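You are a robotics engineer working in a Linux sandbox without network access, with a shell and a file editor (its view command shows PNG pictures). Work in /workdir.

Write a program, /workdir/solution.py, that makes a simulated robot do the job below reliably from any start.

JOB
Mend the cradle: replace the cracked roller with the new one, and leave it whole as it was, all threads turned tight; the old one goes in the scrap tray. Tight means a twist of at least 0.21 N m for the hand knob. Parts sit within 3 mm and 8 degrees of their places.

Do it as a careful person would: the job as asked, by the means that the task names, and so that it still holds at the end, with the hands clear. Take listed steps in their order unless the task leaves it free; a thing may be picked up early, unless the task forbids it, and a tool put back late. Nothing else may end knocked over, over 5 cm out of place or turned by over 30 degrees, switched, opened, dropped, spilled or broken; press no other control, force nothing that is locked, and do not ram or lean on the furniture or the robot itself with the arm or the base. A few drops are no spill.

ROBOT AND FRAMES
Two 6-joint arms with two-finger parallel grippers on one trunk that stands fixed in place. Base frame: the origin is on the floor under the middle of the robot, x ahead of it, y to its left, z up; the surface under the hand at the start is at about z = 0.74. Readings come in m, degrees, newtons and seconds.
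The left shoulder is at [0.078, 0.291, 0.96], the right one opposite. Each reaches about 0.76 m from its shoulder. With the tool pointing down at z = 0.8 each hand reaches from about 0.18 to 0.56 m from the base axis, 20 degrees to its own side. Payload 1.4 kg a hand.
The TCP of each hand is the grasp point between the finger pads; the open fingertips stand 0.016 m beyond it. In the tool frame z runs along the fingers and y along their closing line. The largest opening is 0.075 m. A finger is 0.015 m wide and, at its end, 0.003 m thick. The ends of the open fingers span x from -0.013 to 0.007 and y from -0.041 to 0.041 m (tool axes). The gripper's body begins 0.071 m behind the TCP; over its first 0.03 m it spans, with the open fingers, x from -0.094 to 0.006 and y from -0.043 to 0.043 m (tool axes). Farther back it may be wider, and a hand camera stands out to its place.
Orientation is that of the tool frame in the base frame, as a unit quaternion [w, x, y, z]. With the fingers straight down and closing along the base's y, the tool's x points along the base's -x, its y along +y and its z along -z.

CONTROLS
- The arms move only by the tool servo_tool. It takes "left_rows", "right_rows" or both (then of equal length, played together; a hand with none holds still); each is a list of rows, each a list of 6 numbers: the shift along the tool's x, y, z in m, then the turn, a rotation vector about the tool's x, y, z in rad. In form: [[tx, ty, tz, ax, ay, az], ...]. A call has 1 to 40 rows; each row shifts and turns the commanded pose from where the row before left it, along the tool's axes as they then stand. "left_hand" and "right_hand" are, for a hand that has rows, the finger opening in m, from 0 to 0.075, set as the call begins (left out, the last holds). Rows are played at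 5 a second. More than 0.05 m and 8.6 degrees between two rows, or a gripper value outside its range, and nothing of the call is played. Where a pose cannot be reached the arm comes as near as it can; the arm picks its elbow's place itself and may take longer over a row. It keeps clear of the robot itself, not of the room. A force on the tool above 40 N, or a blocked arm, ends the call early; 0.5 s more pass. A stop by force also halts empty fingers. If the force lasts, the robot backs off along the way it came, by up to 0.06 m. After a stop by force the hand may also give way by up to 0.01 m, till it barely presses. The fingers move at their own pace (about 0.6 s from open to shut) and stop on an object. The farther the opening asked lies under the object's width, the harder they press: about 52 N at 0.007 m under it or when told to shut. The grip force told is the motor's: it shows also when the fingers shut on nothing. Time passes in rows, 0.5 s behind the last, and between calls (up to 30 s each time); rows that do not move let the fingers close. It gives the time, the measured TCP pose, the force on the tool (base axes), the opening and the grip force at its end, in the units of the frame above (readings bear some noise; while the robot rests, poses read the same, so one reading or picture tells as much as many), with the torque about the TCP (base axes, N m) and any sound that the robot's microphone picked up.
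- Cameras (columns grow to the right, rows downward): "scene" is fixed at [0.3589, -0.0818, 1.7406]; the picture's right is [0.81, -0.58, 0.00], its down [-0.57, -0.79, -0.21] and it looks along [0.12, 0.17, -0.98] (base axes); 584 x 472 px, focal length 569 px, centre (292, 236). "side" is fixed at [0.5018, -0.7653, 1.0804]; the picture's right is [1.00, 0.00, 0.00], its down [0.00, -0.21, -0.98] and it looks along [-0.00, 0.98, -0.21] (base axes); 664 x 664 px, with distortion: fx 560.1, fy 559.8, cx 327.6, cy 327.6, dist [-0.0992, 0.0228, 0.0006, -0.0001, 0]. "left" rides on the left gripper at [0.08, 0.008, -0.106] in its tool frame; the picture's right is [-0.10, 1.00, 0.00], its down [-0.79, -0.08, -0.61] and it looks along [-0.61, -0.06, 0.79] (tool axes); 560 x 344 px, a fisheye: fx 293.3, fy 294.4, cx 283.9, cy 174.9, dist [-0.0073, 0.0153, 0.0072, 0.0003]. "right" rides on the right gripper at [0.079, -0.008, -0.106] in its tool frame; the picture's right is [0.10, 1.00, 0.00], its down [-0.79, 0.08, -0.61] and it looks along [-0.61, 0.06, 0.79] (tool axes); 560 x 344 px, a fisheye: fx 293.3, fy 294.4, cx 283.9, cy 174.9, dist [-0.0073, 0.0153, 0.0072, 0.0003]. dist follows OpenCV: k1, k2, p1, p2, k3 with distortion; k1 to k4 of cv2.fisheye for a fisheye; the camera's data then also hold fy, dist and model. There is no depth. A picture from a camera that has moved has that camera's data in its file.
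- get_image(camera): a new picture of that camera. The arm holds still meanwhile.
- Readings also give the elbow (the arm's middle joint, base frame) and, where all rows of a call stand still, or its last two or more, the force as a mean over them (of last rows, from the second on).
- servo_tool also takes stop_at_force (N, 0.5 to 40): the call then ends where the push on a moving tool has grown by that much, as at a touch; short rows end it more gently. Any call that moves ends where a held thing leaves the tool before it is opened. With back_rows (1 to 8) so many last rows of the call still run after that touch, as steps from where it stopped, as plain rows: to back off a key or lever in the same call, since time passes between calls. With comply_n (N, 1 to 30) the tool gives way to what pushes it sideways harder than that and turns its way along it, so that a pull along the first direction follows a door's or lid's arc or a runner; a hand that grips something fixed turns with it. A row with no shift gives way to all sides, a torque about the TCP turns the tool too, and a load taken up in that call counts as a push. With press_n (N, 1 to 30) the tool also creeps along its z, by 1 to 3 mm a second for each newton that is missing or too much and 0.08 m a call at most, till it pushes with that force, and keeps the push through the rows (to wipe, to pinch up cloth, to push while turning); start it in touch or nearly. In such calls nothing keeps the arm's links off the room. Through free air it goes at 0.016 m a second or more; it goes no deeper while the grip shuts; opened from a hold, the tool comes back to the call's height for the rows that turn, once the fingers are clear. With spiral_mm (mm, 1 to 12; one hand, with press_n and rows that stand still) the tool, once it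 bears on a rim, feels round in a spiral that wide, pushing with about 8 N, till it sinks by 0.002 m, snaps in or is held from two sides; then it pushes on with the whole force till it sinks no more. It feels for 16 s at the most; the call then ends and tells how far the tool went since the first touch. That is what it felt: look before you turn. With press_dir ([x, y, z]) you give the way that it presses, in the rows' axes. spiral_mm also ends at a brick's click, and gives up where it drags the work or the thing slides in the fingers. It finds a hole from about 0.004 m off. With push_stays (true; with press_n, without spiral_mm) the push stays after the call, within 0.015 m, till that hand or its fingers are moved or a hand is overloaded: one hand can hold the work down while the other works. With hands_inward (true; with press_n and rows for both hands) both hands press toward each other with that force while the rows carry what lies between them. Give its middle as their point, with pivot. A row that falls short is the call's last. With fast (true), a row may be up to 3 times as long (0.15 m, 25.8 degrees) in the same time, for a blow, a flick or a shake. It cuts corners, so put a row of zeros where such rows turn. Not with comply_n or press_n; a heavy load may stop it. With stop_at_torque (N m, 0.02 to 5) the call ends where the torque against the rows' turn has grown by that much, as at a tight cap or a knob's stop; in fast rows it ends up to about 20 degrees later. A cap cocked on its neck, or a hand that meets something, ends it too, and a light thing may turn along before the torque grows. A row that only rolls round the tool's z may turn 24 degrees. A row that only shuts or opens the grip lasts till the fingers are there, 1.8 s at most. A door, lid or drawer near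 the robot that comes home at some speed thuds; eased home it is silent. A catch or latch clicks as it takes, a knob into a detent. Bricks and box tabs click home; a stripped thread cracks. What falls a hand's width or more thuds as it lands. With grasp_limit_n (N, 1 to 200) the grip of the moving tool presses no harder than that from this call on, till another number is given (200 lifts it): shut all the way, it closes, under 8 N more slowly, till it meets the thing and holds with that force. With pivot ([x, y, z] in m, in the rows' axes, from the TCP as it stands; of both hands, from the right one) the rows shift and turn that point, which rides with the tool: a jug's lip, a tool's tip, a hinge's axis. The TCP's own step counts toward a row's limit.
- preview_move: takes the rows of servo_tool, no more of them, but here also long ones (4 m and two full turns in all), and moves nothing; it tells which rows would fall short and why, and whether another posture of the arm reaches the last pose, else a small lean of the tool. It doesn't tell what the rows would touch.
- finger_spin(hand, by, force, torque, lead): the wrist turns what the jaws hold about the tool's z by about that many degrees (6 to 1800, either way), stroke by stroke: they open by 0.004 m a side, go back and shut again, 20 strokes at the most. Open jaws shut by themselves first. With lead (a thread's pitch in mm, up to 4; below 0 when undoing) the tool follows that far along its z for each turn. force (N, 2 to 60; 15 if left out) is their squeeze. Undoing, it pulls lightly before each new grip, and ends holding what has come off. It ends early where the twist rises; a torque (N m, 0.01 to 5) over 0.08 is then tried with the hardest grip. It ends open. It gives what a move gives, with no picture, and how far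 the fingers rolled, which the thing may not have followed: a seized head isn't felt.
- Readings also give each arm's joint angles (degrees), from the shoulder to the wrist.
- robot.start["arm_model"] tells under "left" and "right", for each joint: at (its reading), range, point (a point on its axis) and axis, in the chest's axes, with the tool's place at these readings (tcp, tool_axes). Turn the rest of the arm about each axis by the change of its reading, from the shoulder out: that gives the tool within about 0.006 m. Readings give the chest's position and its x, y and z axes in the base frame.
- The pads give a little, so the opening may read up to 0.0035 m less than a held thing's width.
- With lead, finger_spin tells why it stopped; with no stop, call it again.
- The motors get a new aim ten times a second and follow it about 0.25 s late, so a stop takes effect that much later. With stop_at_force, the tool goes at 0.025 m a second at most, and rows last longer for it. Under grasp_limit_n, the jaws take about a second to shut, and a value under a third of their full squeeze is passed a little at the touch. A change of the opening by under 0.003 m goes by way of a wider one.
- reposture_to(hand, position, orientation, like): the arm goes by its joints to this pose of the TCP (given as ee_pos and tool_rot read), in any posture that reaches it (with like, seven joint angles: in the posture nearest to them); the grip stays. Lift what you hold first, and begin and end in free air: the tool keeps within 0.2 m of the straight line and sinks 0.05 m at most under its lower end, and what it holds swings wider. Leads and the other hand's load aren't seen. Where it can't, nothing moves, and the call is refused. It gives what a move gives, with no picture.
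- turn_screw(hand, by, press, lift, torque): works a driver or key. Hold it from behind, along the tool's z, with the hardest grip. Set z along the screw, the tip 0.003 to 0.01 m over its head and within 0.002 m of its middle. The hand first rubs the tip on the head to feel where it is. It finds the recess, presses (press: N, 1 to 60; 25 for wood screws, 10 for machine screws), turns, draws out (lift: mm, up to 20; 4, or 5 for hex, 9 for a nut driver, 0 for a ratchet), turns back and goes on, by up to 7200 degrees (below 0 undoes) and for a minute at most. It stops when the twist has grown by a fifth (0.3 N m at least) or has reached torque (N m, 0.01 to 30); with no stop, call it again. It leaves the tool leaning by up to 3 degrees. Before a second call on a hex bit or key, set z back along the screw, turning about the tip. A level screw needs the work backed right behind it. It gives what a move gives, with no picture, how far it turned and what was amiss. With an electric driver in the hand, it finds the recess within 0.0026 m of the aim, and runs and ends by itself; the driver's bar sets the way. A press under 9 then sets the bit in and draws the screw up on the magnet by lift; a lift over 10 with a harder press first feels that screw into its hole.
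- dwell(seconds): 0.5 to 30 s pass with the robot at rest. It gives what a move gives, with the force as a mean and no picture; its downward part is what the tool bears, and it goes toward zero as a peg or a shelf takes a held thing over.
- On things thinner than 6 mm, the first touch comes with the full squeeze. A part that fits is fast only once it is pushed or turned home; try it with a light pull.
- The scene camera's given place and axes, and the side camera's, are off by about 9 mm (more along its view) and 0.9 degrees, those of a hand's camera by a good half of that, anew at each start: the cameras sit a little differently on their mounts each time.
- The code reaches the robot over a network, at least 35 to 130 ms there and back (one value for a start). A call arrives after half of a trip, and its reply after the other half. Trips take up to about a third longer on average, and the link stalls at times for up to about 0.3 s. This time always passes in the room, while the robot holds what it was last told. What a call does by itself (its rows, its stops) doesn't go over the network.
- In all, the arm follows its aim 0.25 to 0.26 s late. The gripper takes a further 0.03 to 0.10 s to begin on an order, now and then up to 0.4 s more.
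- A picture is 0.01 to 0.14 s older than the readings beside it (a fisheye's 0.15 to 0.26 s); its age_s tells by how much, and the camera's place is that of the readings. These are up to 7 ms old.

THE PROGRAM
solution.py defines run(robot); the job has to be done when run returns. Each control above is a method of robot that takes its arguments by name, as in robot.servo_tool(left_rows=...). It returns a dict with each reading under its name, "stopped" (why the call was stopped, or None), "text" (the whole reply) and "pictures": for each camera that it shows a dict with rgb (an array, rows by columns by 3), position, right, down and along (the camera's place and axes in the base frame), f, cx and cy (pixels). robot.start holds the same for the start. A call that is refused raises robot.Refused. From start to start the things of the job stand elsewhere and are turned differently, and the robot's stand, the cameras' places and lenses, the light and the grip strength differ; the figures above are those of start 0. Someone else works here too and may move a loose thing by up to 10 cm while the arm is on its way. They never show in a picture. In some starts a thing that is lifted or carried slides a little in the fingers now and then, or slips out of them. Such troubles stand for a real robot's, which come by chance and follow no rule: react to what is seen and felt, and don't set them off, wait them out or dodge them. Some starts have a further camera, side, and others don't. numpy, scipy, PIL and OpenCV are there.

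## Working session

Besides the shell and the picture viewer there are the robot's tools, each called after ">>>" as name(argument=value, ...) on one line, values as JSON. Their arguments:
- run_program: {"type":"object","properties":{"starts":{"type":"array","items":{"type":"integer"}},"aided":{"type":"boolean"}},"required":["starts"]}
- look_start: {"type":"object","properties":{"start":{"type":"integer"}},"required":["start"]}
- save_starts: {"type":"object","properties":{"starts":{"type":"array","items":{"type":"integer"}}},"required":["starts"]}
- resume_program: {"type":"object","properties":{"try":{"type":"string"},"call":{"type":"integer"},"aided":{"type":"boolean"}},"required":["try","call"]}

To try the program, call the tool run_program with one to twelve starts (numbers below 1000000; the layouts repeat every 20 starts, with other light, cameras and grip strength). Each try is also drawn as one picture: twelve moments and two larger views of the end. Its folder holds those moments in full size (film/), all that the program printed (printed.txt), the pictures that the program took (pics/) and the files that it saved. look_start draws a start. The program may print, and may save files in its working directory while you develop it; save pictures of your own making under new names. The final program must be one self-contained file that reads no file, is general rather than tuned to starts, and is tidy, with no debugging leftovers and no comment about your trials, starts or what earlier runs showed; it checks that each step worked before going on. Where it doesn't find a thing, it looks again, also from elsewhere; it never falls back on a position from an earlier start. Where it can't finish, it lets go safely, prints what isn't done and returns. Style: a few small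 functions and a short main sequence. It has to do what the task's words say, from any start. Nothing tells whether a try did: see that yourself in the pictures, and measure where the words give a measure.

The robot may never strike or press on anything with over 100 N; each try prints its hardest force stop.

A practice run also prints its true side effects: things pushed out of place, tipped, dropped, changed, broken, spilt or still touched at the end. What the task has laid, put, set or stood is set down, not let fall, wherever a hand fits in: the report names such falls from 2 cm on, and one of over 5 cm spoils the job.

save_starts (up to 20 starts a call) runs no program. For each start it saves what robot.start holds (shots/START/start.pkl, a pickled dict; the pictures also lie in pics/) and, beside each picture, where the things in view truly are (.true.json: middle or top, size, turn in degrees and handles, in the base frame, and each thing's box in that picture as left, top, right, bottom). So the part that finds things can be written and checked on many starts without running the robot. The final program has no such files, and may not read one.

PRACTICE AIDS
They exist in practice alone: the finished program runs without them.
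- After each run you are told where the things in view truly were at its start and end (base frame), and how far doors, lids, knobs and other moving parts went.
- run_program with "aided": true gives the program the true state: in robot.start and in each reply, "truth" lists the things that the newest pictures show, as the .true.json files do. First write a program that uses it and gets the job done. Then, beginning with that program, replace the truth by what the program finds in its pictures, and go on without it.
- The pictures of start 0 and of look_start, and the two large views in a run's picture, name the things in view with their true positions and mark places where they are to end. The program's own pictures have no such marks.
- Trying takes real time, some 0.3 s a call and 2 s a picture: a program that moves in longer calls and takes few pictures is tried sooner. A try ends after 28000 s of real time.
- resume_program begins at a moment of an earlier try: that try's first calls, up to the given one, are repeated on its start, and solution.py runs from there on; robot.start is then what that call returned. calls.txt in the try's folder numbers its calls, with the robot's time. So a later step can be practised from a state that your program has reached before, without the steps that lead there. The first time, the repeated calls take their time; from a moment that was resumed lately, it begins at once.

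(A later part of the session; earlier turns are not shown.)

```bash
cd /workdir/dev; cat top.py eye.py bench.py plans.py
```

```text
# ------------------------------------------------------------------ the table from above

CELL, CORNER = 0.004, np.array([0.0, -1.0])
GRID = np.dstack([*(np.mgrid[:260, :450] * CELL + CORNER[:, None, None]), np.zeros((260, 450))])


def cells(points):
    index = np.round((points[..., :2] - CORNER) / CELL).astype(int).clip(0, np.array(GRID.shape[:2]) - 1)
    return index[..., 0], index[..., 1]


def from_above(view, camera, paint, z):
    """A picture's mask laid on the grid at the height z: 1 or 0, and NaN outside the picture or behind the trunk."""
    seen = view.sample(view.mask(paint).astype(np.float32), apply(inverse(camera), GRID + z * UP))
    sight_line = GRID + (camera[:3, 3] - GRID) * (TRUNK.box[1, 2] - z) / (camera[2, 3] - z)
    return np.where(under([Part(TRUNK, np.eye(4))], sight_line), np.nan, seen)


def grown(mask, radius):
    return ndimage.distance_transform_edt(~mask) * CELL <= radius if mask.any() else mask


def under(parts, points=GRID):
    """Which of the points lie under the boxes of upright parts."""
    local = [(apply(inverse(part.at), points)[..., :2], part.shape.box[:, :2]) for part in parts]
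    return np.any([((xy >= box[0]) & (xy <= box[1])).all(-1) for xy, box in local], axis=0)


def template(parts, paint, patch):
    """The cells that parts fill with this paint, counted against those around them. "any" is their edge."""
    inside = np.any([under([part], patch) & part.shape.holds(apply(inverse(part.at), patch) * [1, 1, 0])
                     for part in parts if part.paint == paint], axis=0)
    if paint == "any":
        inside = grown(inside, CELL) & grown(~inside, CELL)
    around = grown(inside, 0.012) & ~inside
    return inside / inside.sum() - around / around.sum()


def search(maps, parts, headings, allowed):
    """Where, among the allowed cells, parts best match the maps of their paints: a score (1 at best) and the pose."""
    reach = int(np.hypot(*corners(parts)[:, :2].T).max() / CELL) + 5
    patch = np.dstack([*np.mgrid[-reach:reach + 1, -reach:reach + 1] * CELL, np.zeros((2 * reach + 1,) * 2)])
    best = -1, np.eye(4)
    for angle in headings:
        score = allowed * np.mean([cv2.filter2D(image, -1, template(placed(yawed(angle), parts), paint, patch))
                                   for paint, image in maps.items()], axis=0)
        index = np.unravel_index(np.argmax(score), score.shape)
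        if score[index] > best[0]:
            best = score[index], shift(*GRID[index] + TABLE * UP) @ yawed(angle)
    return best


def spot(view, camera, parts, headings, allowed):
    """Search a picture for a model that stands on the table, by its colours if it has any."""
    marks = [part for part in parts if part.paint in ("green", "brown", "red")] or [part for part in parts if part.paint]
    z = TABLE + marks[0].at[2, 3] + marks[0].shape.box[:, 2].mean()
    maps = {part.paint: np.nan_to_num(from_above(view, camera, part.paint, z), nan=0.3) * allowed for part in marks}
    return search(maps, marks, headings, allowed)


def bare_table(view, footprints):
    """The cells of the plain surface round things that stand on the table, and a little way past the picture's edge."""
    ring = grown(footprints, 0.06) & ~grown(footprints, 0.02)
    shade = view.sample(view.channels["light"], apply(inverse(view.pose), GRID + TABLE * UP))
    plain = (from_above(view, view.pose, "any", TABLE) < 0.5) & (shade > 0.55 * np.nanpercentile(shade[ring], 70))
    past, nearest = ndimage.distance_transform_edt(grown(np.isnan(shade), 0.008), return_indices=True)
    labels = ndimage.label(~grown(~plain[tuple(nearest)] | (past * CELL > 0.07), 0.012))[0]
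    touching = np.bincount(labels[ring], minlength=labels.max() + 1) > 30
    return grown(touching[labels] & (labels > 0), 0.012)


def find_leaflet(view, cradle, bare, known):
    """The leaning leaflet as an obstacle: it begins where the bare table ends in front of its green pictures."""
    green = from_above(view, view.pose, "green", TABLE)
    pictures = ndimage.binary_opening((green > 0.5) & ~known)
    if not pictures.any():
        return []
    away = GRID[pictures].mean(0) - cradle[:3, 3] * [1, 1, 0]
    covered = np.where(np.isnan(green) | known, 0.5, ~bare).astype(np.float32)
    in_front = grown(pictures, 0.1) & grown(bare, 0.03) & (np.linalg.norm((GRID - cradle[:3, 3])[..., :2], axis=2) < np.linalg.norm(away))
    foot = search({"print": covered}, [Part(PRINT, np.eye(4), "print")], heading(away) - 90 + np.arange(-60, 61, 3), in_front)[1]
    return [Part(CARD, foot @ pose(turn=(np.radians(65), 0, 0)))]

# ------------------------------------------------------------------ seeing with a hand's camera

def picture(robot, camera):
    return robot.get_image(camera=camera)["pictures"][camera]


def hand_parts(arm):
    """What the hand hides of its own picture, in the camera's frame."""
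    return placed(arm.mount, fingers(arm.width) + [Part(PALM, np.eye(4))])


def find_mount(arm, pictures):
    """The tool's pose in its camera's frame, from the fingers: they alone stay dark in all the pictures."""
    view = View({**pictures[-1], "rgb": np.max([p["rgb"] for p in pictures], axis=0)})
    doubt = (0.005, 0.005, 0.005, 0.35, 0.35, 0.35)
    return fit(view, inverse(view.pose) @ arm.reading, fingers(arm.width, "dark"), doubt, span=18).pose


def fit_joints(arm, sightings):
    """Set the joints' offsets and the arm's base so that each posture gives the tool pose that was seen in it;
    returns the worst miss that is left."""
    postures, tools = (np.array(x) for x in zip(*sightings))
    scale = np.r_[[0.05] * 6, 0.02, 0.02, 0.005]

    def misses(x):
        arm.true.rest, arm.true.base = arm.told.rest + (x * scale)[:6], shift(*(x * scale)[6:])
        return arm.true.linearise(tools, postures)[0] / np.repeat([0.0007, 0.004], 3)

    best = optimize.least_squares(lambda x: np.r_[misses(x).ravel(), x], np.zeros(9), loss="soft_l1", f_scale=2)
    return abs(misses(best.x)).max()


# ------------------------------------------------------------------ the bench: what lies where

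class Bench:
    """The arms and the things. Poses are in the frame of the scene camera, to which the arms are calibrated."""

    def __init__(self, robot):
        self.robot = robot
        self.arms, self.hands = [Arm(robot, side) for side in ("left", "right")], []
        self.cradle = Thing("cradle", [Part(WALLS, np.eye(4), "any")] + [Part(PIN, shift(x)) for x in STUDS], 0,
                            (0.004, 0.004, 0.002, 0.5, 0.5, 1.5))
        self.tray = Thing("scrap tray", [Part(TRAY, np.eye(4), "red")], 0, (0.015, 0.015, 0.002, 0.5, 0.5, 6))
        self.old, self.new = roller("cracked roller", "brown"), roller("new roller", "green")
        self.sound = [roller("roller", "green") for _ in SLOTS[1:]]
        self.frame, self.knobs = keeper_frame(), [hand_knob() for _ in STUDS]
        self.things = [self.cradle, self.tray, self.old, self.new, *self.sound, self.frame, *self.knobs]
        self.seats, self.leaflet, self.bare, self.kept = {}, [], None, np.zeros(GRID.shape[:2], bool)

    def assemble(self, slot):
        """Set each part's seat in the cradle, with the cracked roller in this slot."""
        rollers = self.sound[:slot] + [self.old] + self.sound[slot:]
        self.seats = {self.frame: shift(z=RIM), **{knob: shift(x, 0, DECK) for knob, x in zip(self.knobs, STUDS)},
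                      **{thing: shift(x, 0, AXLE) for thing, x in zip(rollers, SLOTS)}}
        for thing, seat in self.seats.items():
            thing.at, thing.holder = seat, self.cradle
        self.seats[self.new] = self.seats[self.old]

    def seat(self, thing):
        return self.cradle.pose @ self.seats[thing]

    def held(self, holder):
        return [thing for thing in self.things if thing.holder is holder]

    def model(self, thing):
        """A thing's parts with those of all that it holds. Of the shut cradle's own edges only the window's are clear."""
        parts = thing.parts + [part for other in self.held(thing) for part in placed(other.at, other.parts)]
        if self.frame.holder is not thing:
            return parts
        return [replace(part, paint=None) if part.paint == "any" else part for part in parts] + [
            Part(WINDOW, self.frame.at, "light", (0.0005, 0.0005, 0, 0, 0, 0.3), solid=False)]

    def solids(self, but=()):
        """The parts of all that no hand holds, where they are."""
        return [part for thing in self.things if thing.holder not in self.arms and thing.at is not None
                and thing not in but for part in placed(thing.pose, thing.parts)]

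    def clearance(self, points):
        """How far each set of points is from the nearest obstacle."""
        gap = np.full(points.shape[:-2], np.inf)
        for part in self.solids() + self.leaflet + [Part(TRUNK, np.eye(4))]:
            local = apply(inverse(part.at), points)
            gap = np.minimum(gap, np.maximum(part.shape.box[0] - local, local - part.shape.box[1]).max(-1).min(-1))
        return gap

    def find(self, view, thing, allowed):
        """Find a thing in the scene camera's picture, near where it was last."""
        headings = np.arange(0, 180, 6)
        if thing.at is not None:
            allowed = allowed & (np.hypot(*(GRID - thing.at[:3, 3]).transpose(2, 0, 1)[:2]) < 0.3)
            headings = heading(thing.at[:, 0]) + np.arange(-90, 90, 180 if thing in self.knobs else 6)
        model = placed(shift(z=thing.height), self.model(thing))
        score, place = spot(view, view.pose, model, headings, allowed)
        found = fit(view, inverse(view.pose) @ place, model, (0.005, 0.005, 0, 0, 0, 4), reaches=(4, 3, 2, 2))
        say("   find", thing.name, "%.2f %.2f" % (score, found.share()), versus(self, thing, view.pose @ found.pose @ shift(z=thing.height)))  #D
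        if score < 0.25:
            raise Trouble(f"the {thing.name} is nowhere to be seen")
        thing.at = view.pose @ found.pose @ shift(z=thing.height)
        return score

    def survey(self):
        """Find all loose things from above, with the arms out of the way."""
        for arm in self.arms:
            park(self, arm)
        view, unknown = View(picture(self.robot, "scene")), np.ones(GRID.shape[:2], bool)
        if not self.hands:
            self.assemble(max(range(3), key=lambda slot: self.assemble(slot) or spot(
                view, view.pose, self.model(self.cradle), range(0, 180, 6), unknown)[0]))
        for thing in self.held(None):
            self.find(view, thing, unknown | (thing is self.old))
            unknown &= ~grown(under(placed(thing.at, thing.parts)), 0.006 * (thing is not self.frame))
        self.bare = bare_table(view, under(placed(self.cradle.at, self.cradle.parts) + placed(self.tray.at, self.tray.parts)))
        self.leaflet = find_leaflet(view, self.cradle.at, self.bare, grown(~unknown, 0.02))

    def sight(self, view, start, parts, doubt, hiding, span):
        """The best fit of a model; a lone knob's lobes are tried in three positions."""
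        phases = (0, 20, 40) if parts[0].shape is LOBES else (0,)
        return max((fit(view, start, [replace(part, at=part.at @ yawed(phase)) for part in parts], doubt, hiding, span)
                    for phase in phases), key=Fit.share)

    def look(self, arm, thing=None, span=15):
        """Correct, by the arm's camera, the pose of what its hand holds and that of a thing in view."""
        view, hiding = View(picture(self.robot, arm.side)), hand_parts(arm)
        for load in self.held(arm):
            found = self.sight(view, arm.mount, placed(load.at, load.parts), (0.003, 0.0007, 0.003, 1, 3, 1), hiding, 0)
            say("   hand", load.name, "%.2f" % found.share(), sum(found.seen), err(inverse(arm.mount) @ found.pose, np.eye(4)))  #D
            shot(view, found, hiding)  #D
            if not load.width[0] < arm.width < load.width[1]:
                raise Trouble(f"the {load.name} has left the fingers")
            load.at = inverse(arm.mount) @ found.pose @ load.at
            hiding += placed(arm.mount @ load.at, load.parts)
        if thing:
            thing, camera = thing.holder or thing, arm.pose @ inverse(arm.mount)
            start = thing.at if thing.height else upright(thing.at, thing.at[2, 3])
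            hiding += placed(inverse(camera), self.solids(but=[thing, *self.held(thing)]))
            found = self.sight(view, inverse(camera) @ start, self.model(thing), thing.doubt, hiding, span)
            say("   look", thing.name, "%.2f" % found.share(), sum(found.seen), err(camera @ found.pose, thing.at))  #D
            shot(view, found, hiding, True)  #D
            if found.share() < 0.4:
                raise Trouble(f"the {thing.name} is not where it was")
            thing.at = camera @ found.pose


# ------------------------------------------------------------------ planning

def strain(bench, arm, tools, opening):
    """How awkward each tool pose is; infinite where it is out of reach or the hand would hit something."""
    cost = np.full(tools.shape[:-2], np.inf)
    tilt = np.degrees(np.arccos(np.clip(-tools[..., 2, 2], -1, 1)))
    near = (tilt < 66) & (np.linalg.norm(tools[..., :3, 3] - 0.17 * tools[..., :3, 2] - arm.true.points[0], axis=-1) < 0.62)
    if near.any():
        q, ok = arm.true.solve(tools[near])
        near[near], q = ok, np.degrees(q[ok])
        hull = hand_hull(opening)
        points = apply(tools[near], hull)
        gap = np.minimum(bench.clearance(points[:, np.linalg.norm(hull, axis=1) > 0.045]),
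                         points[..., 2].min(-1) - TABLE + 0.012)
        margin = np.minimum(q - np.degrees(arm.true.limits[0]), np.degrees(arm.true.limits[1]) - q).min(-1)
        cost[near] = (tilt[near] / 30 + (np.maximum(0, 58 - q[:, 2]) / 16) ** 2 + (np.maximum(0, 12 - margin) / 6) ** 2
                      + (np.maximum(0, 0.02 - gap) / 0.01) ** 2 + np.where(gap < 0.003, np.inf, 0))
    return cost


def pick_costs(bench, thing, place, hands):
    """The strain of each of a thing's grasps at a place, for each of the hands."""
    return np.array([strain(bench, arm, place @ thing.grasps, thing.opening) + thing.awkward for arm in hands])


def put_costs(bench, thing, goals, hands):
    """The least strain with which each of a thing's grasps, in each of the hands, brings it to one of the goals."""
    upright_grasps = thing.grasps[:, None] if len(thing.turns) == 1 else thing.turns[None, ::3] @ thing.grasps[:, None]
    tools = goals[:, None, None] @ upright_grasps
    return np.array([strain(bench, arm, tools, thing.opening).min((0, 2)) for arm in hands])


def free_places(bench, thing):
    """Poses in which a thing would lie on the bare table with room around it, nearest to the cradle first."""
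    blocked = ~bench.bare | bench.kept & (thing is not bench.frame) | grown(under(bench.solids(but=[thing])), 0.01)
    for part in bench.leaflet:
        blocked |= grown(under([replace(part, at=upright(part.at, 0))]), 0.01)
    room = ndimage.distance_transform_edt(~blocked) * CELL
    centres = GRID[::5, ::5][room[::5, ::5] > thing.parts[0].shape.box[1, :2].min()] + (TABLE + thing.height) * UP
    centres = centres[np.argsort(np.linalg.norm(centres - bench.cradle.at[:3, 3], axis=1))[:500]]
    headings = {LOBES: [0], SPOOL: range(0, 180, 30), PLATE: range(0, 360, 15)}[thing.parts[0].shape]
    places = np.array([shift(*centre) for centre in centres]).reshape(-1, 1, 4, 4) @ [yawed(h) for h in headings]
    gaps = room[cells(apply(places, corners(thing.parts)))].min(-1)
    places, gaps = places[gaps > 0.004], gaps[gaps > 0.004]
    costs = (np.maximum(0, 0.035 - gaps) / 0.018) ** 2 + np.linalg.norm(places[:, :3, 3] - thing.pose[:3, 3], axis=1) / 0.2
    return places, costs


def best_of(costs, what):
    if not np.isfinite(costs).any():
        raise Trouble(f"no hand can {what}")
    say("   plan", what, "%.1f" % costs.min())  #D
    return np.unravel_index(np.argmin(costs), costs.shape)


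def plan_aside(bench, thing):
    """The hand and grasp that best take a thing to a free place, and that place."""
    picks = pick_costs(bench, thing, thing.pose, bench.hands)
    ways = np.array([(hand, grasp) for hand, row in enumerate(picks) for grasp in np.argsort(row)[:4]])
    places, costs = free_places(bench, thing)
    way, place = best_of(np.array([picks[hand, grasp] + costs + strain(
        bench, bench.hands[hand], places @ thing.grasps[grasp], thing.opening) for hand, grasp in ways]),
        f"put the {thing.name} aside")
    return bench.hands[ways[way, 0]], thing.grasps[ways[way, 1]], places[place]


@dataclass
class Strokes:
    """How a hand turns a knob: tilted so, between two headings."""
    arm: Arm
    tilt: float
    low: float
    high: float


def plan_strokes(bench, knob):
    axis, headings, tilts = shift(*bench.seat(knob)[:3, 3]), np.arange(-180, 181, 5), range(0, 46, 5)
    tools = axis @ knob_grasps(headings, tilts).reshape(len(tilts), -1, 4, 4)
    costs, spans = np.array([strain(bench, arm, tools, knob.opening) for arm in bench.hands]), {180: 0, 120: 1, 60: 3.5}
    worst = [ndimage.maximum_filter1d(costs, span // 5 + 1, mode="constant", cval=np.inf) + extra for span, extra in spans.items()]
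    span, hand, tilt, middle = best_of(np.array(worst), "turn the hand knob")
    half = list(spans)[span] / 2
    say("   strokes", bench.hands[hand].side, tilts[tilt], headings[middle] - half, headings[middle] + half)  #D
    return Strokes(bench.hands[hand], tilts[tilt], headings[middle] - half, headings[middle] + half)
```

```bash
cd /workdir/dev; cat moves.py knobs.py job.py rec.py; cat ov.py build.sh dry.py
```

```text
# ------------------------------------------------------------------ getting about

def ladder(arm, q, top):
    """The postures straight above q, up to a height."""
    T = arm.true.forward(q)
    return [q] + arm.postures([shift(z=z) @ T for z in np.arange(top - T[2, 3], 0.003, -0.025)[::-1]], q)


def bowed(arm, start, end, inward):
    """The postures from one to another, with the tool drawn in towards the shoulder on the way."""
    across = np.linspace(start, end, 9)
    tools, bow = arm.true.forward(across), inward * np.sin(np.linspace(0, np.pi, 9))[:, None]
    tools[:, :2, 3] -= unit(tools[:, :2, 3] - arm.true.points[0, :2]) * bow
    return arm.true.solve(tools, across, beyond=0.03)[0][::2] if inward else across[::8]


def travel(bench, arm, T, chain=None, **options):
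    """Bring the tool to the pose T: up, across as low as is safe, and down."""
    for other in bench.arms:
        if other is not arm and not chain:
            park(bench, other)
    goal, margin, ways = (chain or arm.true).solve(T)[0], 0.025 if bench.hands else 0.06, []
    hull = np.vstack([hand_hull(OPEN)] + [corners(placed(load.at, load.parts)) for load in bench.held(arm)])
    for level in np.arange(min(arm.pose[2, 3], T[2, 3]), 1.08, 0.012):
        up, down = ladder(arm, arm.q, level), ladder(arm, goal, level)
        for inward in (0, 0.05, 0.1, 0.15, 0.2):
            across = bowed(arm, up[-1], down[-1], inward)
            points = apply(arm.true.forward(ndimage.zoom(across, (25 / len(across), 1), order=1)), hull)
            gap = min(bench.clearance(points).min(), points[..., 2].min() - TABLE, margin)
            ways.append((level + inward / 4 + 2000 * (margin - gap) ** 2, [*up[1:], *across, *down[::-1], goal]))
            ways[-1] += (level, inward, gap)  #D
        if min(way[0] for way in ways) < level + 0.012:
            break
    say("   travel", arm.side, np.array(min(ways, key=lambda way: way[0])[2:]) * 1000, T[:3, 3] * 1000)  #D
    arm.follow(min(ways, key=lambda way: way[0])[1], **options)


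def park(bench, arm):
    """Fold an arm to its side, out of the other's way and out of the scene camera's view."""
    if not arm.parked:
        shoulder = arm.told.points[0]
        T = shift(*shoulder[:2], 1.02) @ yawed(80 * np.sign(shoulder[1])) @ shift(0.22) @ pointing(0)
        travel(bench, arm, T, arm.told)
        arm.parked = True


def viewpoint(bench, arm, x, back, extra, yaw, lean):
    """A tool pose from which the hand's camera sees the cradle, tilted no more than the reach asks for."""
    target = shift(*apply(bench.cradle.at, [x, 0, DECK]))
    tools = np.array([target @ pointing(arm.true.azimuth(target), tilt + extra, lean) @ yawed(yaw * share) @ shift(z=-back)
                      for share in (1, 0.6, 0.3) for tilt in range(0, 60, 3)])
    tools[:, 2, 3] = tools[:, 2, 3].clip(TABLE + 0.15)
    q, ok = arm.true.solve(tools)
    ok &= (q[:, 2] > 0.5) & (bench.clearance(apply(tools, hand_hull(OPEN))) > 0.04)
    return tools[np.argmax(ok)] if ok.any() else None


def calibrate(bench, arm):
    """Learn how the arm really stands, from six pictures of the cradle."""
    arm.true, shots = Chain(bench.robot.start, arm.side), []
    for way in ((0, 0.13, 5, 0, 0), (0, 0.1, 0, 0, -15), (0.06, 0.11, 0, 45, 0), (-0.05, 0.08, 10, 70, 0),
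                (0, 0.1, 25, 0, 15), (-0.05, 0.09, 10, -70, 0)):
        T = viewpoint(bench, arm, *way)
        if T is not None:
            travel(bench, arm, T)
            shots.append((arm.posture, picture(bench.robot, arm.side)))
    if len(shots) < 4:
        return False
    arm.mount = find_mount(arm, [shot for _, shot in shots])
    cradle, model, sightings, worst = bench.cradle.at, bench.model(bench.cradle), [], np.inf
    for q, shot in shots:
        view, camera, start = View(shot), arm.true.forward(q) @ inverse(arm.mount), cradle
        if not sightings:
            near = grown(under(placed(cradle, model)), 0.08)
            start = spot(view, camera, model, heading(cradle[:, 0]) + np.arange(-12, 13, 4), near)[1]
        found = fit(view, inverse(camera) @ start, model, (0.02, 0.02, 0.02, 5, 5, 5), hand_parts(arm), span=45)
        say("   cal %.2f" % found.share(), err(camera @ found.pose, cradle))  #D
        globals()["shot"](view, found, hand_parts(arm))  #D
        if found.share() > 0.55:
            sightings.append((q, cradle @ inverse(found.pose) @ arm.mount))
            worst = fit_joints(arm, sightings)
    say("calib", arm.side, len(sightings), round(worst, 1), np.degrees(arm.true.rest - arm.told.rest), arm.true.base[:3, 3] * 1000)  #D
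    if len(sightings) < 4 or worst > 12:
        raise Trouble(f"the {arm.side} hand's pictures of the cradle do not agree")
    return True


# ------------------------------------------------------------------ taking, laying and fitting things

def reach_for(bench, arm, thing, grasp):
    """Bring the open fingers round a thing, looking at it on the way."""
    travel(bench, arm, thing.pose @ grasp @ shift(z=-0.06), opening=thing.opening)
    bench.look(arm, thing, span=45)
    arm.land(thing.pose @ grasp @ shift(z=-0.028), within=0.004)
    bench.look(arm, thing)
    arm.land(thing.pose @ grasp, tries=3)


def check_grip(arm, thing):
    if not thing.width[0] < arm.width < thing.width[1]:
        raise Trouble(f"the fingers are not on the {thing.name}")


def take(bench, arm, thing, grasp):
    say("take", thing.name, arm.side, grasp[:3, 3] * 1000, "tool z", (thing.pose @ grasp)[:3, 2], versus(bench, thing))  #D
    reach_for(bench, arm, thing, grasp)
    arm.grip(0)
    say("   width", arm.width, versus(bench, thing))  #D
    check_grip(arm, thing)
    thing.at, thing.holder = inverse(grasp), arm
    arm.rise(0.03, step=0.005)
    bench.look(arm)
    say("   lifted", versus(bench, thing))  #D


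def let_go(arm, thing):
    arm.relax()
    arm.grip(thing.opening)
    arm.follow(arm.line(arm.pose @ shift(z=-0.035)))


def best_turn(bench, thing, goals):
    """The goal, turned in a way that makes no difference to the thing, that suits the hand that holds it best."""
    goals = goals[:, None] @ thing.turns
    return best_of(strain(bench, thing.holder, goals @ inverse(thing.at), thing.opening), f"put the {thing.name} there")


def set_down(bench, thing, place):
    """Lower a held thing onto a place right under it and let go."""
    arm = thing.holder
    arm.land(shift(z=0.012) @ place @ inverse(thing.at), within=0.004, tries=2)
    arm.settle(0.03)
    check_grip(arm, thing)
    thing.pass_to(None)
    thing.at = upright(thing.at, thing.at[2, 3])
    let_go(arm, thing)
    say("   laid", thing.name, "dz %.1f" % ((thing.at[2, 3] - place[2, 3]) * 1000), versus(bench, thing))  #D


def lay(bench, thing, place):
    travel(bench, thing.holder, shift(z=0.03) @ place @ inverse(thing.at))
    set_down(bench, thing, place)


def lay_aside(bench, thing):
    """Lay a held thing on the free place that suits its hand best."""
    places, costs = free_places(bench, thing)
    places = places[:, None] @ thing.turns[::3]
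    costs = costs[:, None] + strain(bench, thing.holder, places @ inverse(thing.at), thing.opening)
    lay(bench, thing, places[best_of(costs, f"put the {thing.name} aside")])


def bring_near(bench, thing, goals):
    """Move a thing to a free place from which some hand can take it to one of the goals."""
    picks, puts = pick_costs(bench, thing, thing.pose, bench.hands), put_costs(bench, thing, goals, bench.hands)
    hand, grasp = best_of(picks, f"reach the {thing.name}")
    take(bench, bench.hands[hand], thing, thing.grasps[grasp])
    places, costs = free_places(bench, thing)
    ways = np.transpose(np.unravel_index(np.argsort(puts + thing.awkward, axis=None)[:20], puts.shape))
    costs = costs + np.min([puts[hand, grasp] + strain(bench, bench.hands[hand], places @ thing.grasps[grasp], thing.opening)
                            for hand, grasp in ways], axis=0)
    best = np.argsort(costs)[:300]
    places = places[best, None] @ thing.turns[::3]
    costs = costs[best, None] + strain(bench, thing.holder, places @ inverse(thing.at), thing.opening)
    lay(bench, thing, places[best_of(costs, f"bring the {thing.name} nearer")])


def carry_costs(bench, thing, goals):
    return pick_costs(bench, thing, thing.pose, bench.hands) + put_costs(bench, thing, goals, bench.hands)


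def fetch(bench, thing, goals):
    """Take a thing so that the same hand can bring it to one of the goals."""
    costs = carry_costs(bench, thing, goals)
    if not np.isfinite(costs).any():
        bring_near(bench, thing, goals)
        costs = carry_costs(bench, thing, goals)
    hand, grasp = best_of(costs, f"carry the {thing.name} to its place")
    take(bench, bench.hands[hand], thing, thing.grasps[grasp])


def wiggle(arm, radius):
    """Feel round for a hole while leaning on it lightly."""
    centre = shift(z=-0.003) @ arm.pose
    arm.follow(arm.postures([shift(*xy) @ centre for xy in [*circle(radius / 2, 8), *circle(radius, 12), (0, 0), (0, 0)]]))


def insert(bench, thing, turn, mouth, seated, lever):
    """Fit a held thing into the cradle. It is free at `mouth` over its seat, and is in when under `seated`."""
    arm = thing.holder

    def over_seat(height):
        return shift(z=height) @ bench.seat(thing) @ turn @ inverse(thing.at)

    def height():
        return thing.pose[2, 3] - bench.seat(thing)[2, 3]

    travel(bench, arm, over_seat(mouth + 0.025))
    bench.look(arm, bench.cradle, span=30)
    for _ in range(6):
        arm.land(over_seat(mouth + 0.005), within=0.003, lever=lever)
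        bench.look(arm, bench.cradle)
        arm.land(over_seat(mouth + 0.005), within=0.001, lever=lever, tries=6)
        say("   above", err(thing.pose, bench.seat(thing) @ turn), "true", in_cradle(bench, thing))  #D
        arm.settle(mouth + 0.015)
        say("   down %.1f" % (height() * 1000), "true", in_cradle(bench, thing))  #D
        if height() > seated:
            wiggle(arm, 0.004)
            arm.settle(mouth + 0.01)
            say("   wiggled %.1f" % (height() * 1000), "true", in_cradle(bench, thing))  #D
        bench.look(arm, bench.cradle)
        say("   seen %.1f" % (height() * 1000))  #D
        if height() < seated:
            return
        arm.rise(mouth + 0.008 - height())
    raise Trouble(f"the {thing.name} does not go into its place")


# ------------------------------------------------------------------ the hand knobs

def arc(arm, axis, tilt, start, end, step, rise=0.0):
    """The postures that take the fingers round a knob from one heading to another."""
    shares = np.linspace(0, 1, int(np.ceil(abs(end - start) / step)) + 1)[1:]
    return arm.postures([shift(z=rise * s) @ axis @ knob_grasps([start + (end - start) * s], [tilt])[0] for s in shares])


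def knob_axis(knob):
    return shift(*knob.pose[:3, 3])


def swing(knob, strokes, start, end):
    """Open the fingers and take them round the knob to the start of a stroke."""
    arm, axis, step = strokes.arm, knob_axis(knob), np.interp(strokes.tilt, [0, 25], [20, 9])
    arm.follow(arc(arm, shift(z=0.007) @ axis, strokes.tilt, start, start + (end - start) / 100, step)
               + arc(arm, shift(z=0.007) @ axis, strokes.tilt, start, end, step), opening=knob.opening, pace=20)
    arm.land(axis @ knob_grasps([end], [strokes.tilt])[0], within=0.003, tries=3)


def engage(bench, knob, strokes, end):
    """Bring the open fingers round a knob on its stud, at this end of the strokes."""
    middle = (strokes.low + strokes.high) / 2
    reach_for(bench, strokes.arm, knob, inverse(knob.pose) @ knob_axis(knob) @ knob_grasps([middle], [strokes.tilt])[0])
    swing(knob, strokes, middle, end)


def comes_off(arm):
    """Whether the knob follows a light pull."""
    before = arm.pose
    arm.rise(0.008, step=0.004)
    say("   pull %.1f" % ((arm.pose[2, 3] - before[2, 3]) * 1000))  #D
    if arm.pose[2, 3] - before[2, 3] > 0.004:
        return True
    arm.follow(arm.line(before, 0.004))
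    return False


def unscrew(bench, knob):
    """Turn a knob off its stud and lay it on the table."""
    if knob.holder is bench.cradle:
        strokes = plan_strokes(bench, knob)
        arm, span = strokes.arm, strokes.high - strokes.low
        engage(bench, knob, strokes, strokes.low)
        for _ in range(int(10 * 360 / span)):
            rise = PITCH * span / 360 * (knob.at[2, 3] < STUD - 0.005)
            arm.follow(arc(arm, knob_axis(knob), strokes.tilt, strokes.low, strokes.high, 15, rise), opening=0, pace=20)
            check_grip(arm, knob)
            knob.at = shift(z=rise) @ knob.at
            say("   stroke", arm.width, err(arm.pose, knob_axis(knob) @ knob_grasps([strokes.high], [strokes.tilt])[0]), "true", in_cradle(bench, knob))  #D
            if knob.at[2, 3] > DECK + 5.4 * PITCH and comes_off(arm):
                break
            swing(knob, strokes, strokes.high, strokes.low)
        else:
            raise Trouble("a hand knob does not come off")
        knob.at, knob.holder = inverse(knob_grasps([0], [strokes.tilt])[0]), arm
        arm.rise(0.015)
        bench.look(arm)
        lay_aside(bench, knob)


def tighten(bench, knob):
    """Turn a knob that the fingers are round down its stud until it is tight."""
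    strokes = knob.strokes
    arm, span, stops = strokes.arm, strokes.high - strokes.low, 0
    for _ in range(int(10 * 360 / span)):
        before, slow = heading(arm.pose[:, 1]), knob.at[2, 3] < DECK + 1.5 * PITCH
        arm.follow(arc(arm, knob_axis(knob), strokes.tilt, strokes.high, strokes.low, 3 if slow else 8, -PITCH * span / 360),
                   opening=0, stop_at_torque=0.3)
        check_grip(arm, knob)
        turned = (before - heading(arm.pose[:, 1]) + 60) % 360 - 60
        knob.at = shift(z=max(-PITCH * turned / 360, DECK - knob.at[2, 3])) @ knob.at
        say("   stroke %.0f" % turned, arm.width, arm.torque, "true", in_cradle(bench, knob), versus(bench, bench.cradle))  #D
        stops = stops + 1 if arm.stopped else 0
        if stops >= 2 and turned < 15:
            return let_go(arm, knob)
        swing(knob, strokes, strokes.high - turned, strokes.high)
    raise Trouble("a hand knob does not get tight")


def screw_on(bench, knob):
    """Put a knob back on its stud and tighten it."""
    strokes = knob.strokes = plan_strokes(bench, knob)
    if knob.holder is bench.cradle:
        engage(bench, knob, strokes, strokes.high)
    else:
        grasps = knob_grasps(range(0, 360, 15), [strokes.tilt])
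        grasp = best_of(strain(bench, strokes.arm, knob.pose @ grasps, knob.opening), "reach the hand knob")
        take(bench, strokes.arm, knob, grasps[grasp])
        turn = yawed(strokes.high + 90 - heading((bench.seat(knob) @ inverse(knob.at))[:, 1]))
        insert(bench, knob, turn, STUD - DECK, 0.0105, 0.01)
        knob.at, knob.holder = shift(z=6.4 * PITCH) @ bench.seats[knob], bench.cradle
    tighten(bench, knob)


# ------------------------------------------------------------------ the job

def get_ready(bench):
    """Find the things, calibrate the arms that can get at the cradle and keep a place free for the frame."""
    bench.survey()
    hands = [arm for arm in bench.arms if np.linalg.norm((bench.cradle.at[:3, 3] - arm.told.points[0])[:2]) < 0.66]
    bench.hands = [arm for arm in hands if calibrate(bench, arm)]
    if not bench.hands:
        raise Trouble("the cradle is out of reach")
    bench.kept = grown(under(placed(plan_aside(bench, bench.frame)[2], bench.frame.parts)), 0.02)


def lay_new_roller_ready(bench):
    """If the new roller can only be had by an awkward grasp, lay it where it can be taken well."""
    shut = [bench.frame, bench.old, *bench.knobs]
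    bench.things = [thing for thing in bench.things if thing not in shut]
    try:
        costs = carry_costs(bench, bench.new, bench.seat(bench.new)[None])
    finally:
        bench.things += shut
    say("   direct %.1f" % costs.min())  #D
    if costs.min() > 5:
        bring_near(bench, bench.new, shift(z=0.02) @ bench.seat(bench.new)[None])


def lift_frame_off(bench):
    if bench.frame.holder is bench.cradle:
        arm, grasp, _ = plan_aside(bench, bench.frame)
        take(bench, arm, bench.frame, grasp)
        lay_aside(bench, bench.frame)


def scrap_old_roller(bench):
    old = bench.old
    spots = np.array([shift(x, y, old.height + 0.004) for x, y in ((0, 0), (-0.015, 0), (0.015, 0))])
    fetch(bench, old, bench.tray.at @ spots)
    index, turn = best_turn(bench, old, bench.tray.at @ spots)
    place = spots[index] @ old.turns[turn]
    travel(bench, old.holder, shift(z=0.06) @ bench.tray.at @ place @ inverse(old.at))
    bench.look(old.holder, bench.tray, span=45)
    set_down(bench, old, bench.tray.at @ place)


def put_back(bench, thing, mouth, lever):
    """Fit the new roller or the frame into the cradle."""
    fetch(bench, thing, bench.seat(thing)[None])
    arm = thing.holder
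    insert(bench, thing, thing.turns[best_turn(bench, thing, bench.seat(thing)[None])[1]], mouth, 0.004, lever)
    thing.at, thing.holder = bench.seats[thing], bench.cradle
    let_go(arm, thing)
    say("   put", in_cradle(bench, thing))  #D


def recover(bench):
    """Get both hands empty and clear, and look at the table anew."""
    for arm in bench.hands:
        if arm.parked:
            continue
        for load in bench.held(arm):
            if not load.width[0] < arm.width < load.width[1]:
                load.pass_to(None)
        if not bench.held(arm) and not arm.opening:
            arm.grip(min(OPEN, arm.width + 0.014))
        arm.rise(0.03)
        for load in bench.held(arm):
            lay_aside(bench, load)
    bench.survey()


def attempt(bench, step, *arguments):
    """Do a step; after trouble, recover and do it again."""
    for tries_left in range(4, -1, -1):
        try:
            say("STEP", step.__name__)  #D
            if tries_left < 4:
                recover(bench)
            return step(bench, *arguments)
        except Trouble as trouble:
            say("TROUBLE", trouble)  #D
            if not tries_left:
                raise


def job(robot):
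    bench = Bench(robot)
    attempt(bench, get_ready)
    attempt(bench, lay_new_roller_ready)
    for knob in bench.knobs:
        attempt(bench, unscrew, knob)
    attempt(bench, lift_frame_off)
    attempt(bench, scrap_old_roller)
    attempt(bench, put_back, bench.new, RIM + 0.003 - AXLE, 0.07)
    attempt(bench, put_back, bench.frame, STUD - RIM, 0.12)
    for knob in bench.knobs[::-1]:
        attempt(bench, screw_on, knob)
    for arm in bench.hands:
        park(bench, arm)


import pickle, glob, os
np.set_printoptions(precision=2, suppress=True, linewidth=200)
REPLAY = None
class Rec:
    def __init__(s, robot):
        s.robot = robot; s.start = robot.start; s.Refused = robot.Refused; s.notes = []; s.truth = {}; s.t = 0; s.n = 0; s.old = []
        if REPLAY:
            s.old = pickle.load(open(f"/workdir/runs/{REPLAY[0]}/log.pkl", "rb"))[:REPLAY[1] + 1]; s.start = s.old[0][2]
        s.log = [("start", {}, s.start)]
        s.take(s.start)
    def take(s, r):
        s.t = r.get("time_s", s.t)
        if "truth" in r: s.truth = r["truth"]
        if "left_ee_pos" in r: s.last = r
    def __getattr__(s, name):
        def call(**kw):
            s.n += 1
            if s.n < len(s.old):
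                n0, kw0, r2 = s.old[s.n]; assert n0 == name, f"replay differs at {s.n}: {n0} {name}"
                s.log.append(s.old[s.n]); r = dict(r2)
                if r.get("pictures"): r["pictures"] = {c: {**p, "rgb": cv2.imdecode(p["rgb"], 1)} for c, p in r["pictures"].items()}
                s.take(r); return r
            r = getattr(s.robot, name)(**kw); s.take(r)
            r2 = dict(r)
            if r.get("pictures"):
                r2["pictures"] = {c: {**p, "rgb": cv2.imencode(".png", p["rgb"], [cv2.IMWRITE_PNG_COMPRESSION, 1])[1]} for c, p in r["pictures"].items()}
            s.log.append((name, kw, r2))
            if r.get("stopped"): s.say("STOP", r["stopped"])
            return r
        return call
    def say(s, *a):
        s.notes.append(f"[{s.n} {s.t:.0f}s] " + " ".join(str(x) for x in a))
    def dump(s):
        pickle.dump(s.log, open("log.pkl", "wb")); pickle.dump(FITS, open("fits.pkl", "wb")); open("notes.txt", "w").write("\n".join(s.notes) + "\n")
def things(R, name): return [t for t in R.truth if t["name"] == name]
def err(A, B): return np.r_[(A[:3, 3] - B[:3, 3]) * 1000, np.degrees(rotvec(A @ inverse(B)))]
def true_of(bench, thing, T=None):
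    names = {"cradle": "roller cradle", "new roller": "roller"}
    c = things(REC, names.get(thing.name, thing.name))
    if not c: return None
    T = thing.pose if T is None else T
    return min(c, key=lambda t: np.linalg.norm(np.array(t["centre"]) - T[:3, 3]))
def versus(bench, thing, T=None):
    T = thing.pose if T is None else T
    t = true_of(bench, thing, T)
    if t is None: return ""
    return "| truth-me %s yaw %.0f foot %.3f tilt %s" % (((np.array(t["centre"][:2]) - T[:2, 3]) * 1000).round(), (t["yaw"] - heading(T[:, 1]) + 180) % 180 - 90, t["foot_top_z"][0], t["tilt"])
def in_cradle(bench, thing):
    t, c = true_of(bench, thing), true_of(bench, bench.cradle)
    if t is None or c is None: return ""
    yaw = c["yaw"] + 180 * round((heading(bench.cradle.at[:, 0]) - c["yaw"]) / 180)
    p = apply(inverse(shift(*c["centre"][:2], TABLE) @ yawed(yaw) @ bench.seats[thing]), t["centre"]) - [0, 0, {"hand knob": .008, "keeper frame": .015}.get(thing.name, 0)]
    return "%s yaw %.0f tilt %s" % ((p * 1000).round(1), (t["yaw"] - c["yaw"] + 90) % 180 - 90, t["tilt"])
FITS = []
def shot(view, found, hiding, more=False):
    parts = placed(found.pose, found.parts)
    uv = [view.pixels(visible_outline(view, p, parts + list(hiding))[0]) for p in parts if p.paint]
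    FITS.append((REC.n, np.vstack(uv).astype(np.float32)))
def run(robot):
    global say, REC
    R = REC = Rec(robot); say = R.say
    try: job(R)
    except Exception:
        import traceback; R.say(traceback.format_exc()); print(traceback.format_exc()[-600:])
    R.dump()
# overlay the logged fits: python ov.py run call call ...
exec(open('/workdir/dev/dv.py').read())
run=sys.argv[1]; L=pickle.load(open(f'/workdir/runs/{run}/log.pkl','rb')); F=pickle.load(open(f'/workdir/runs/{run}/fits.pkl','rb')); ims=[]
sc=1.5 if len(sys.argv)<=8 else 1
for n in map(int,sys.argv[2:]):
    p=list(L[n][2]['pictures'].values())[0]; im=cv2.resize(cv2.imdecode(p['rgb'],1)[...,::-1],None,fx=sc,fy=sc,interpolation=cv2.INTER_CUBIC)
    for k,(m,uv) in enumerate([f for f in F if f[0]==n]):
        for u in uv: cv2.circle(im,tuple(((u+.5)*sc*16-8).astype(int)),14,[(0,0,255),(255,255,0)][k%2],-1,cv2.LINE_AA,4)
    ims.append(cv2.putText(im,str(n),(5,15),0,.6,(0,0,255),2))
grid(ims,2 if sc>1 else 3)
#!/bin/bash
cd /workdir/dev; cat $(for f in "$@"; do echo $f.py; done) > ../solution.py; python -c "import ast;ast.parse(open('../solution.py').read())"
# planner dry run: real scene picture, kinematic arms, no hand looks
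import sys,time,os
exec(open('/workdir/dev/fake.py').read().split("if __name__")[0])
S=pickle.load(open('/workdir/dev/parked.pkl','rb'))
def grid(ims,cols,name='/workdir/v/a.png'):
    while len(ims)%cols: ims.append(ims[0]*0)
    cv2.imwrite(name,np.vstack([np.hstack(ims[i:i+cols]) for i in range(0,len(ims),cols)]))
Bench.look=lambda *a,**k:None
calibrate=lambda b,a:True
check_grip=lambda *a:None
Arm.settle=lambda s,d:s.follow(s.line(shift(z=-(d-.018 if d==.03 else d-.010))@s.pose))
Arm.land=lambda s,T,**k:s.follow(s.line(T))
comes_off=lambda a:True
tighten=lambda b,k:let_go(k.strokes.arm,k)
_ins=insert
def insert(b,t,turn,*a):
    travel(b,t.holder,shift(z=.04)@b.seat(t)@turn@inverse(t.at)); t.holder.land(b.seat(t)@turn@inverse(t.at))
def attempt(b,step,*a):
    global B; B=b; say('STEP',step.__name__); step(b,*a)
    for t in b.held(None):
        cv2.polylines(IM(),[np.array(cells(apply(t.at,corners(t.parts[:1])[:5]))).T[:,::-1].astype(np.int32)],True,(0,0,255),1)
def IM():
    global im
    if im is None:
        v=View(F.start['pictures']['scene']); im=np.nan_to_num(v.sample(F.start['pictures']['scene']['rgb'].astype(np.float32),apply(inverse(v.pose),GRID+TABLE*UP)))[...,::-1].astype(np.uint8).copy()
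        im[B.bare]=im[B.bare]*[1,1,.6]
        for p in B.leaflet: cv2.polylines(im,[np.array(cells(apply(p.at,[[-.24,0,0],[.24,0,0],[.24,.3,0],[-.24,.3,0]]))).T[:,::-1].astype(np.int32)],True,(255,0,0),1)
    return im
os.chdir('/tmp'); ims=[]
for i in map(int,sys.argv[2:]):
    F=Fake(i); im=None
    if i in S: F.start['pictures']['scene']=S[i][0]
    t=time.time(); run(F); N=open('notes.txt').read().split('\n')
    if sys.argv[1]=='v': print('\n'.join(N))
    else: print(i,'%.0fs'%(time.time()-t),' '.join(x.split('] ')[1].strip().replace('plan ','').replace('the ','').replace('strokes','S').replace('hand knob','K').replace('keeper frame','F').replace('to its place','').replace('roller','R')+';' for x in N if any(k in x for k in(' plan ','strokes ','direct')) and '] ' in x))
    ims.append(cv2.putText(IM()[::-1,::-1][20:260,60:420].copy(),str(i),(3,14),0,.5,(0,0,255),1))
grid(ims,5 if len(ims)>12 else 4)
```

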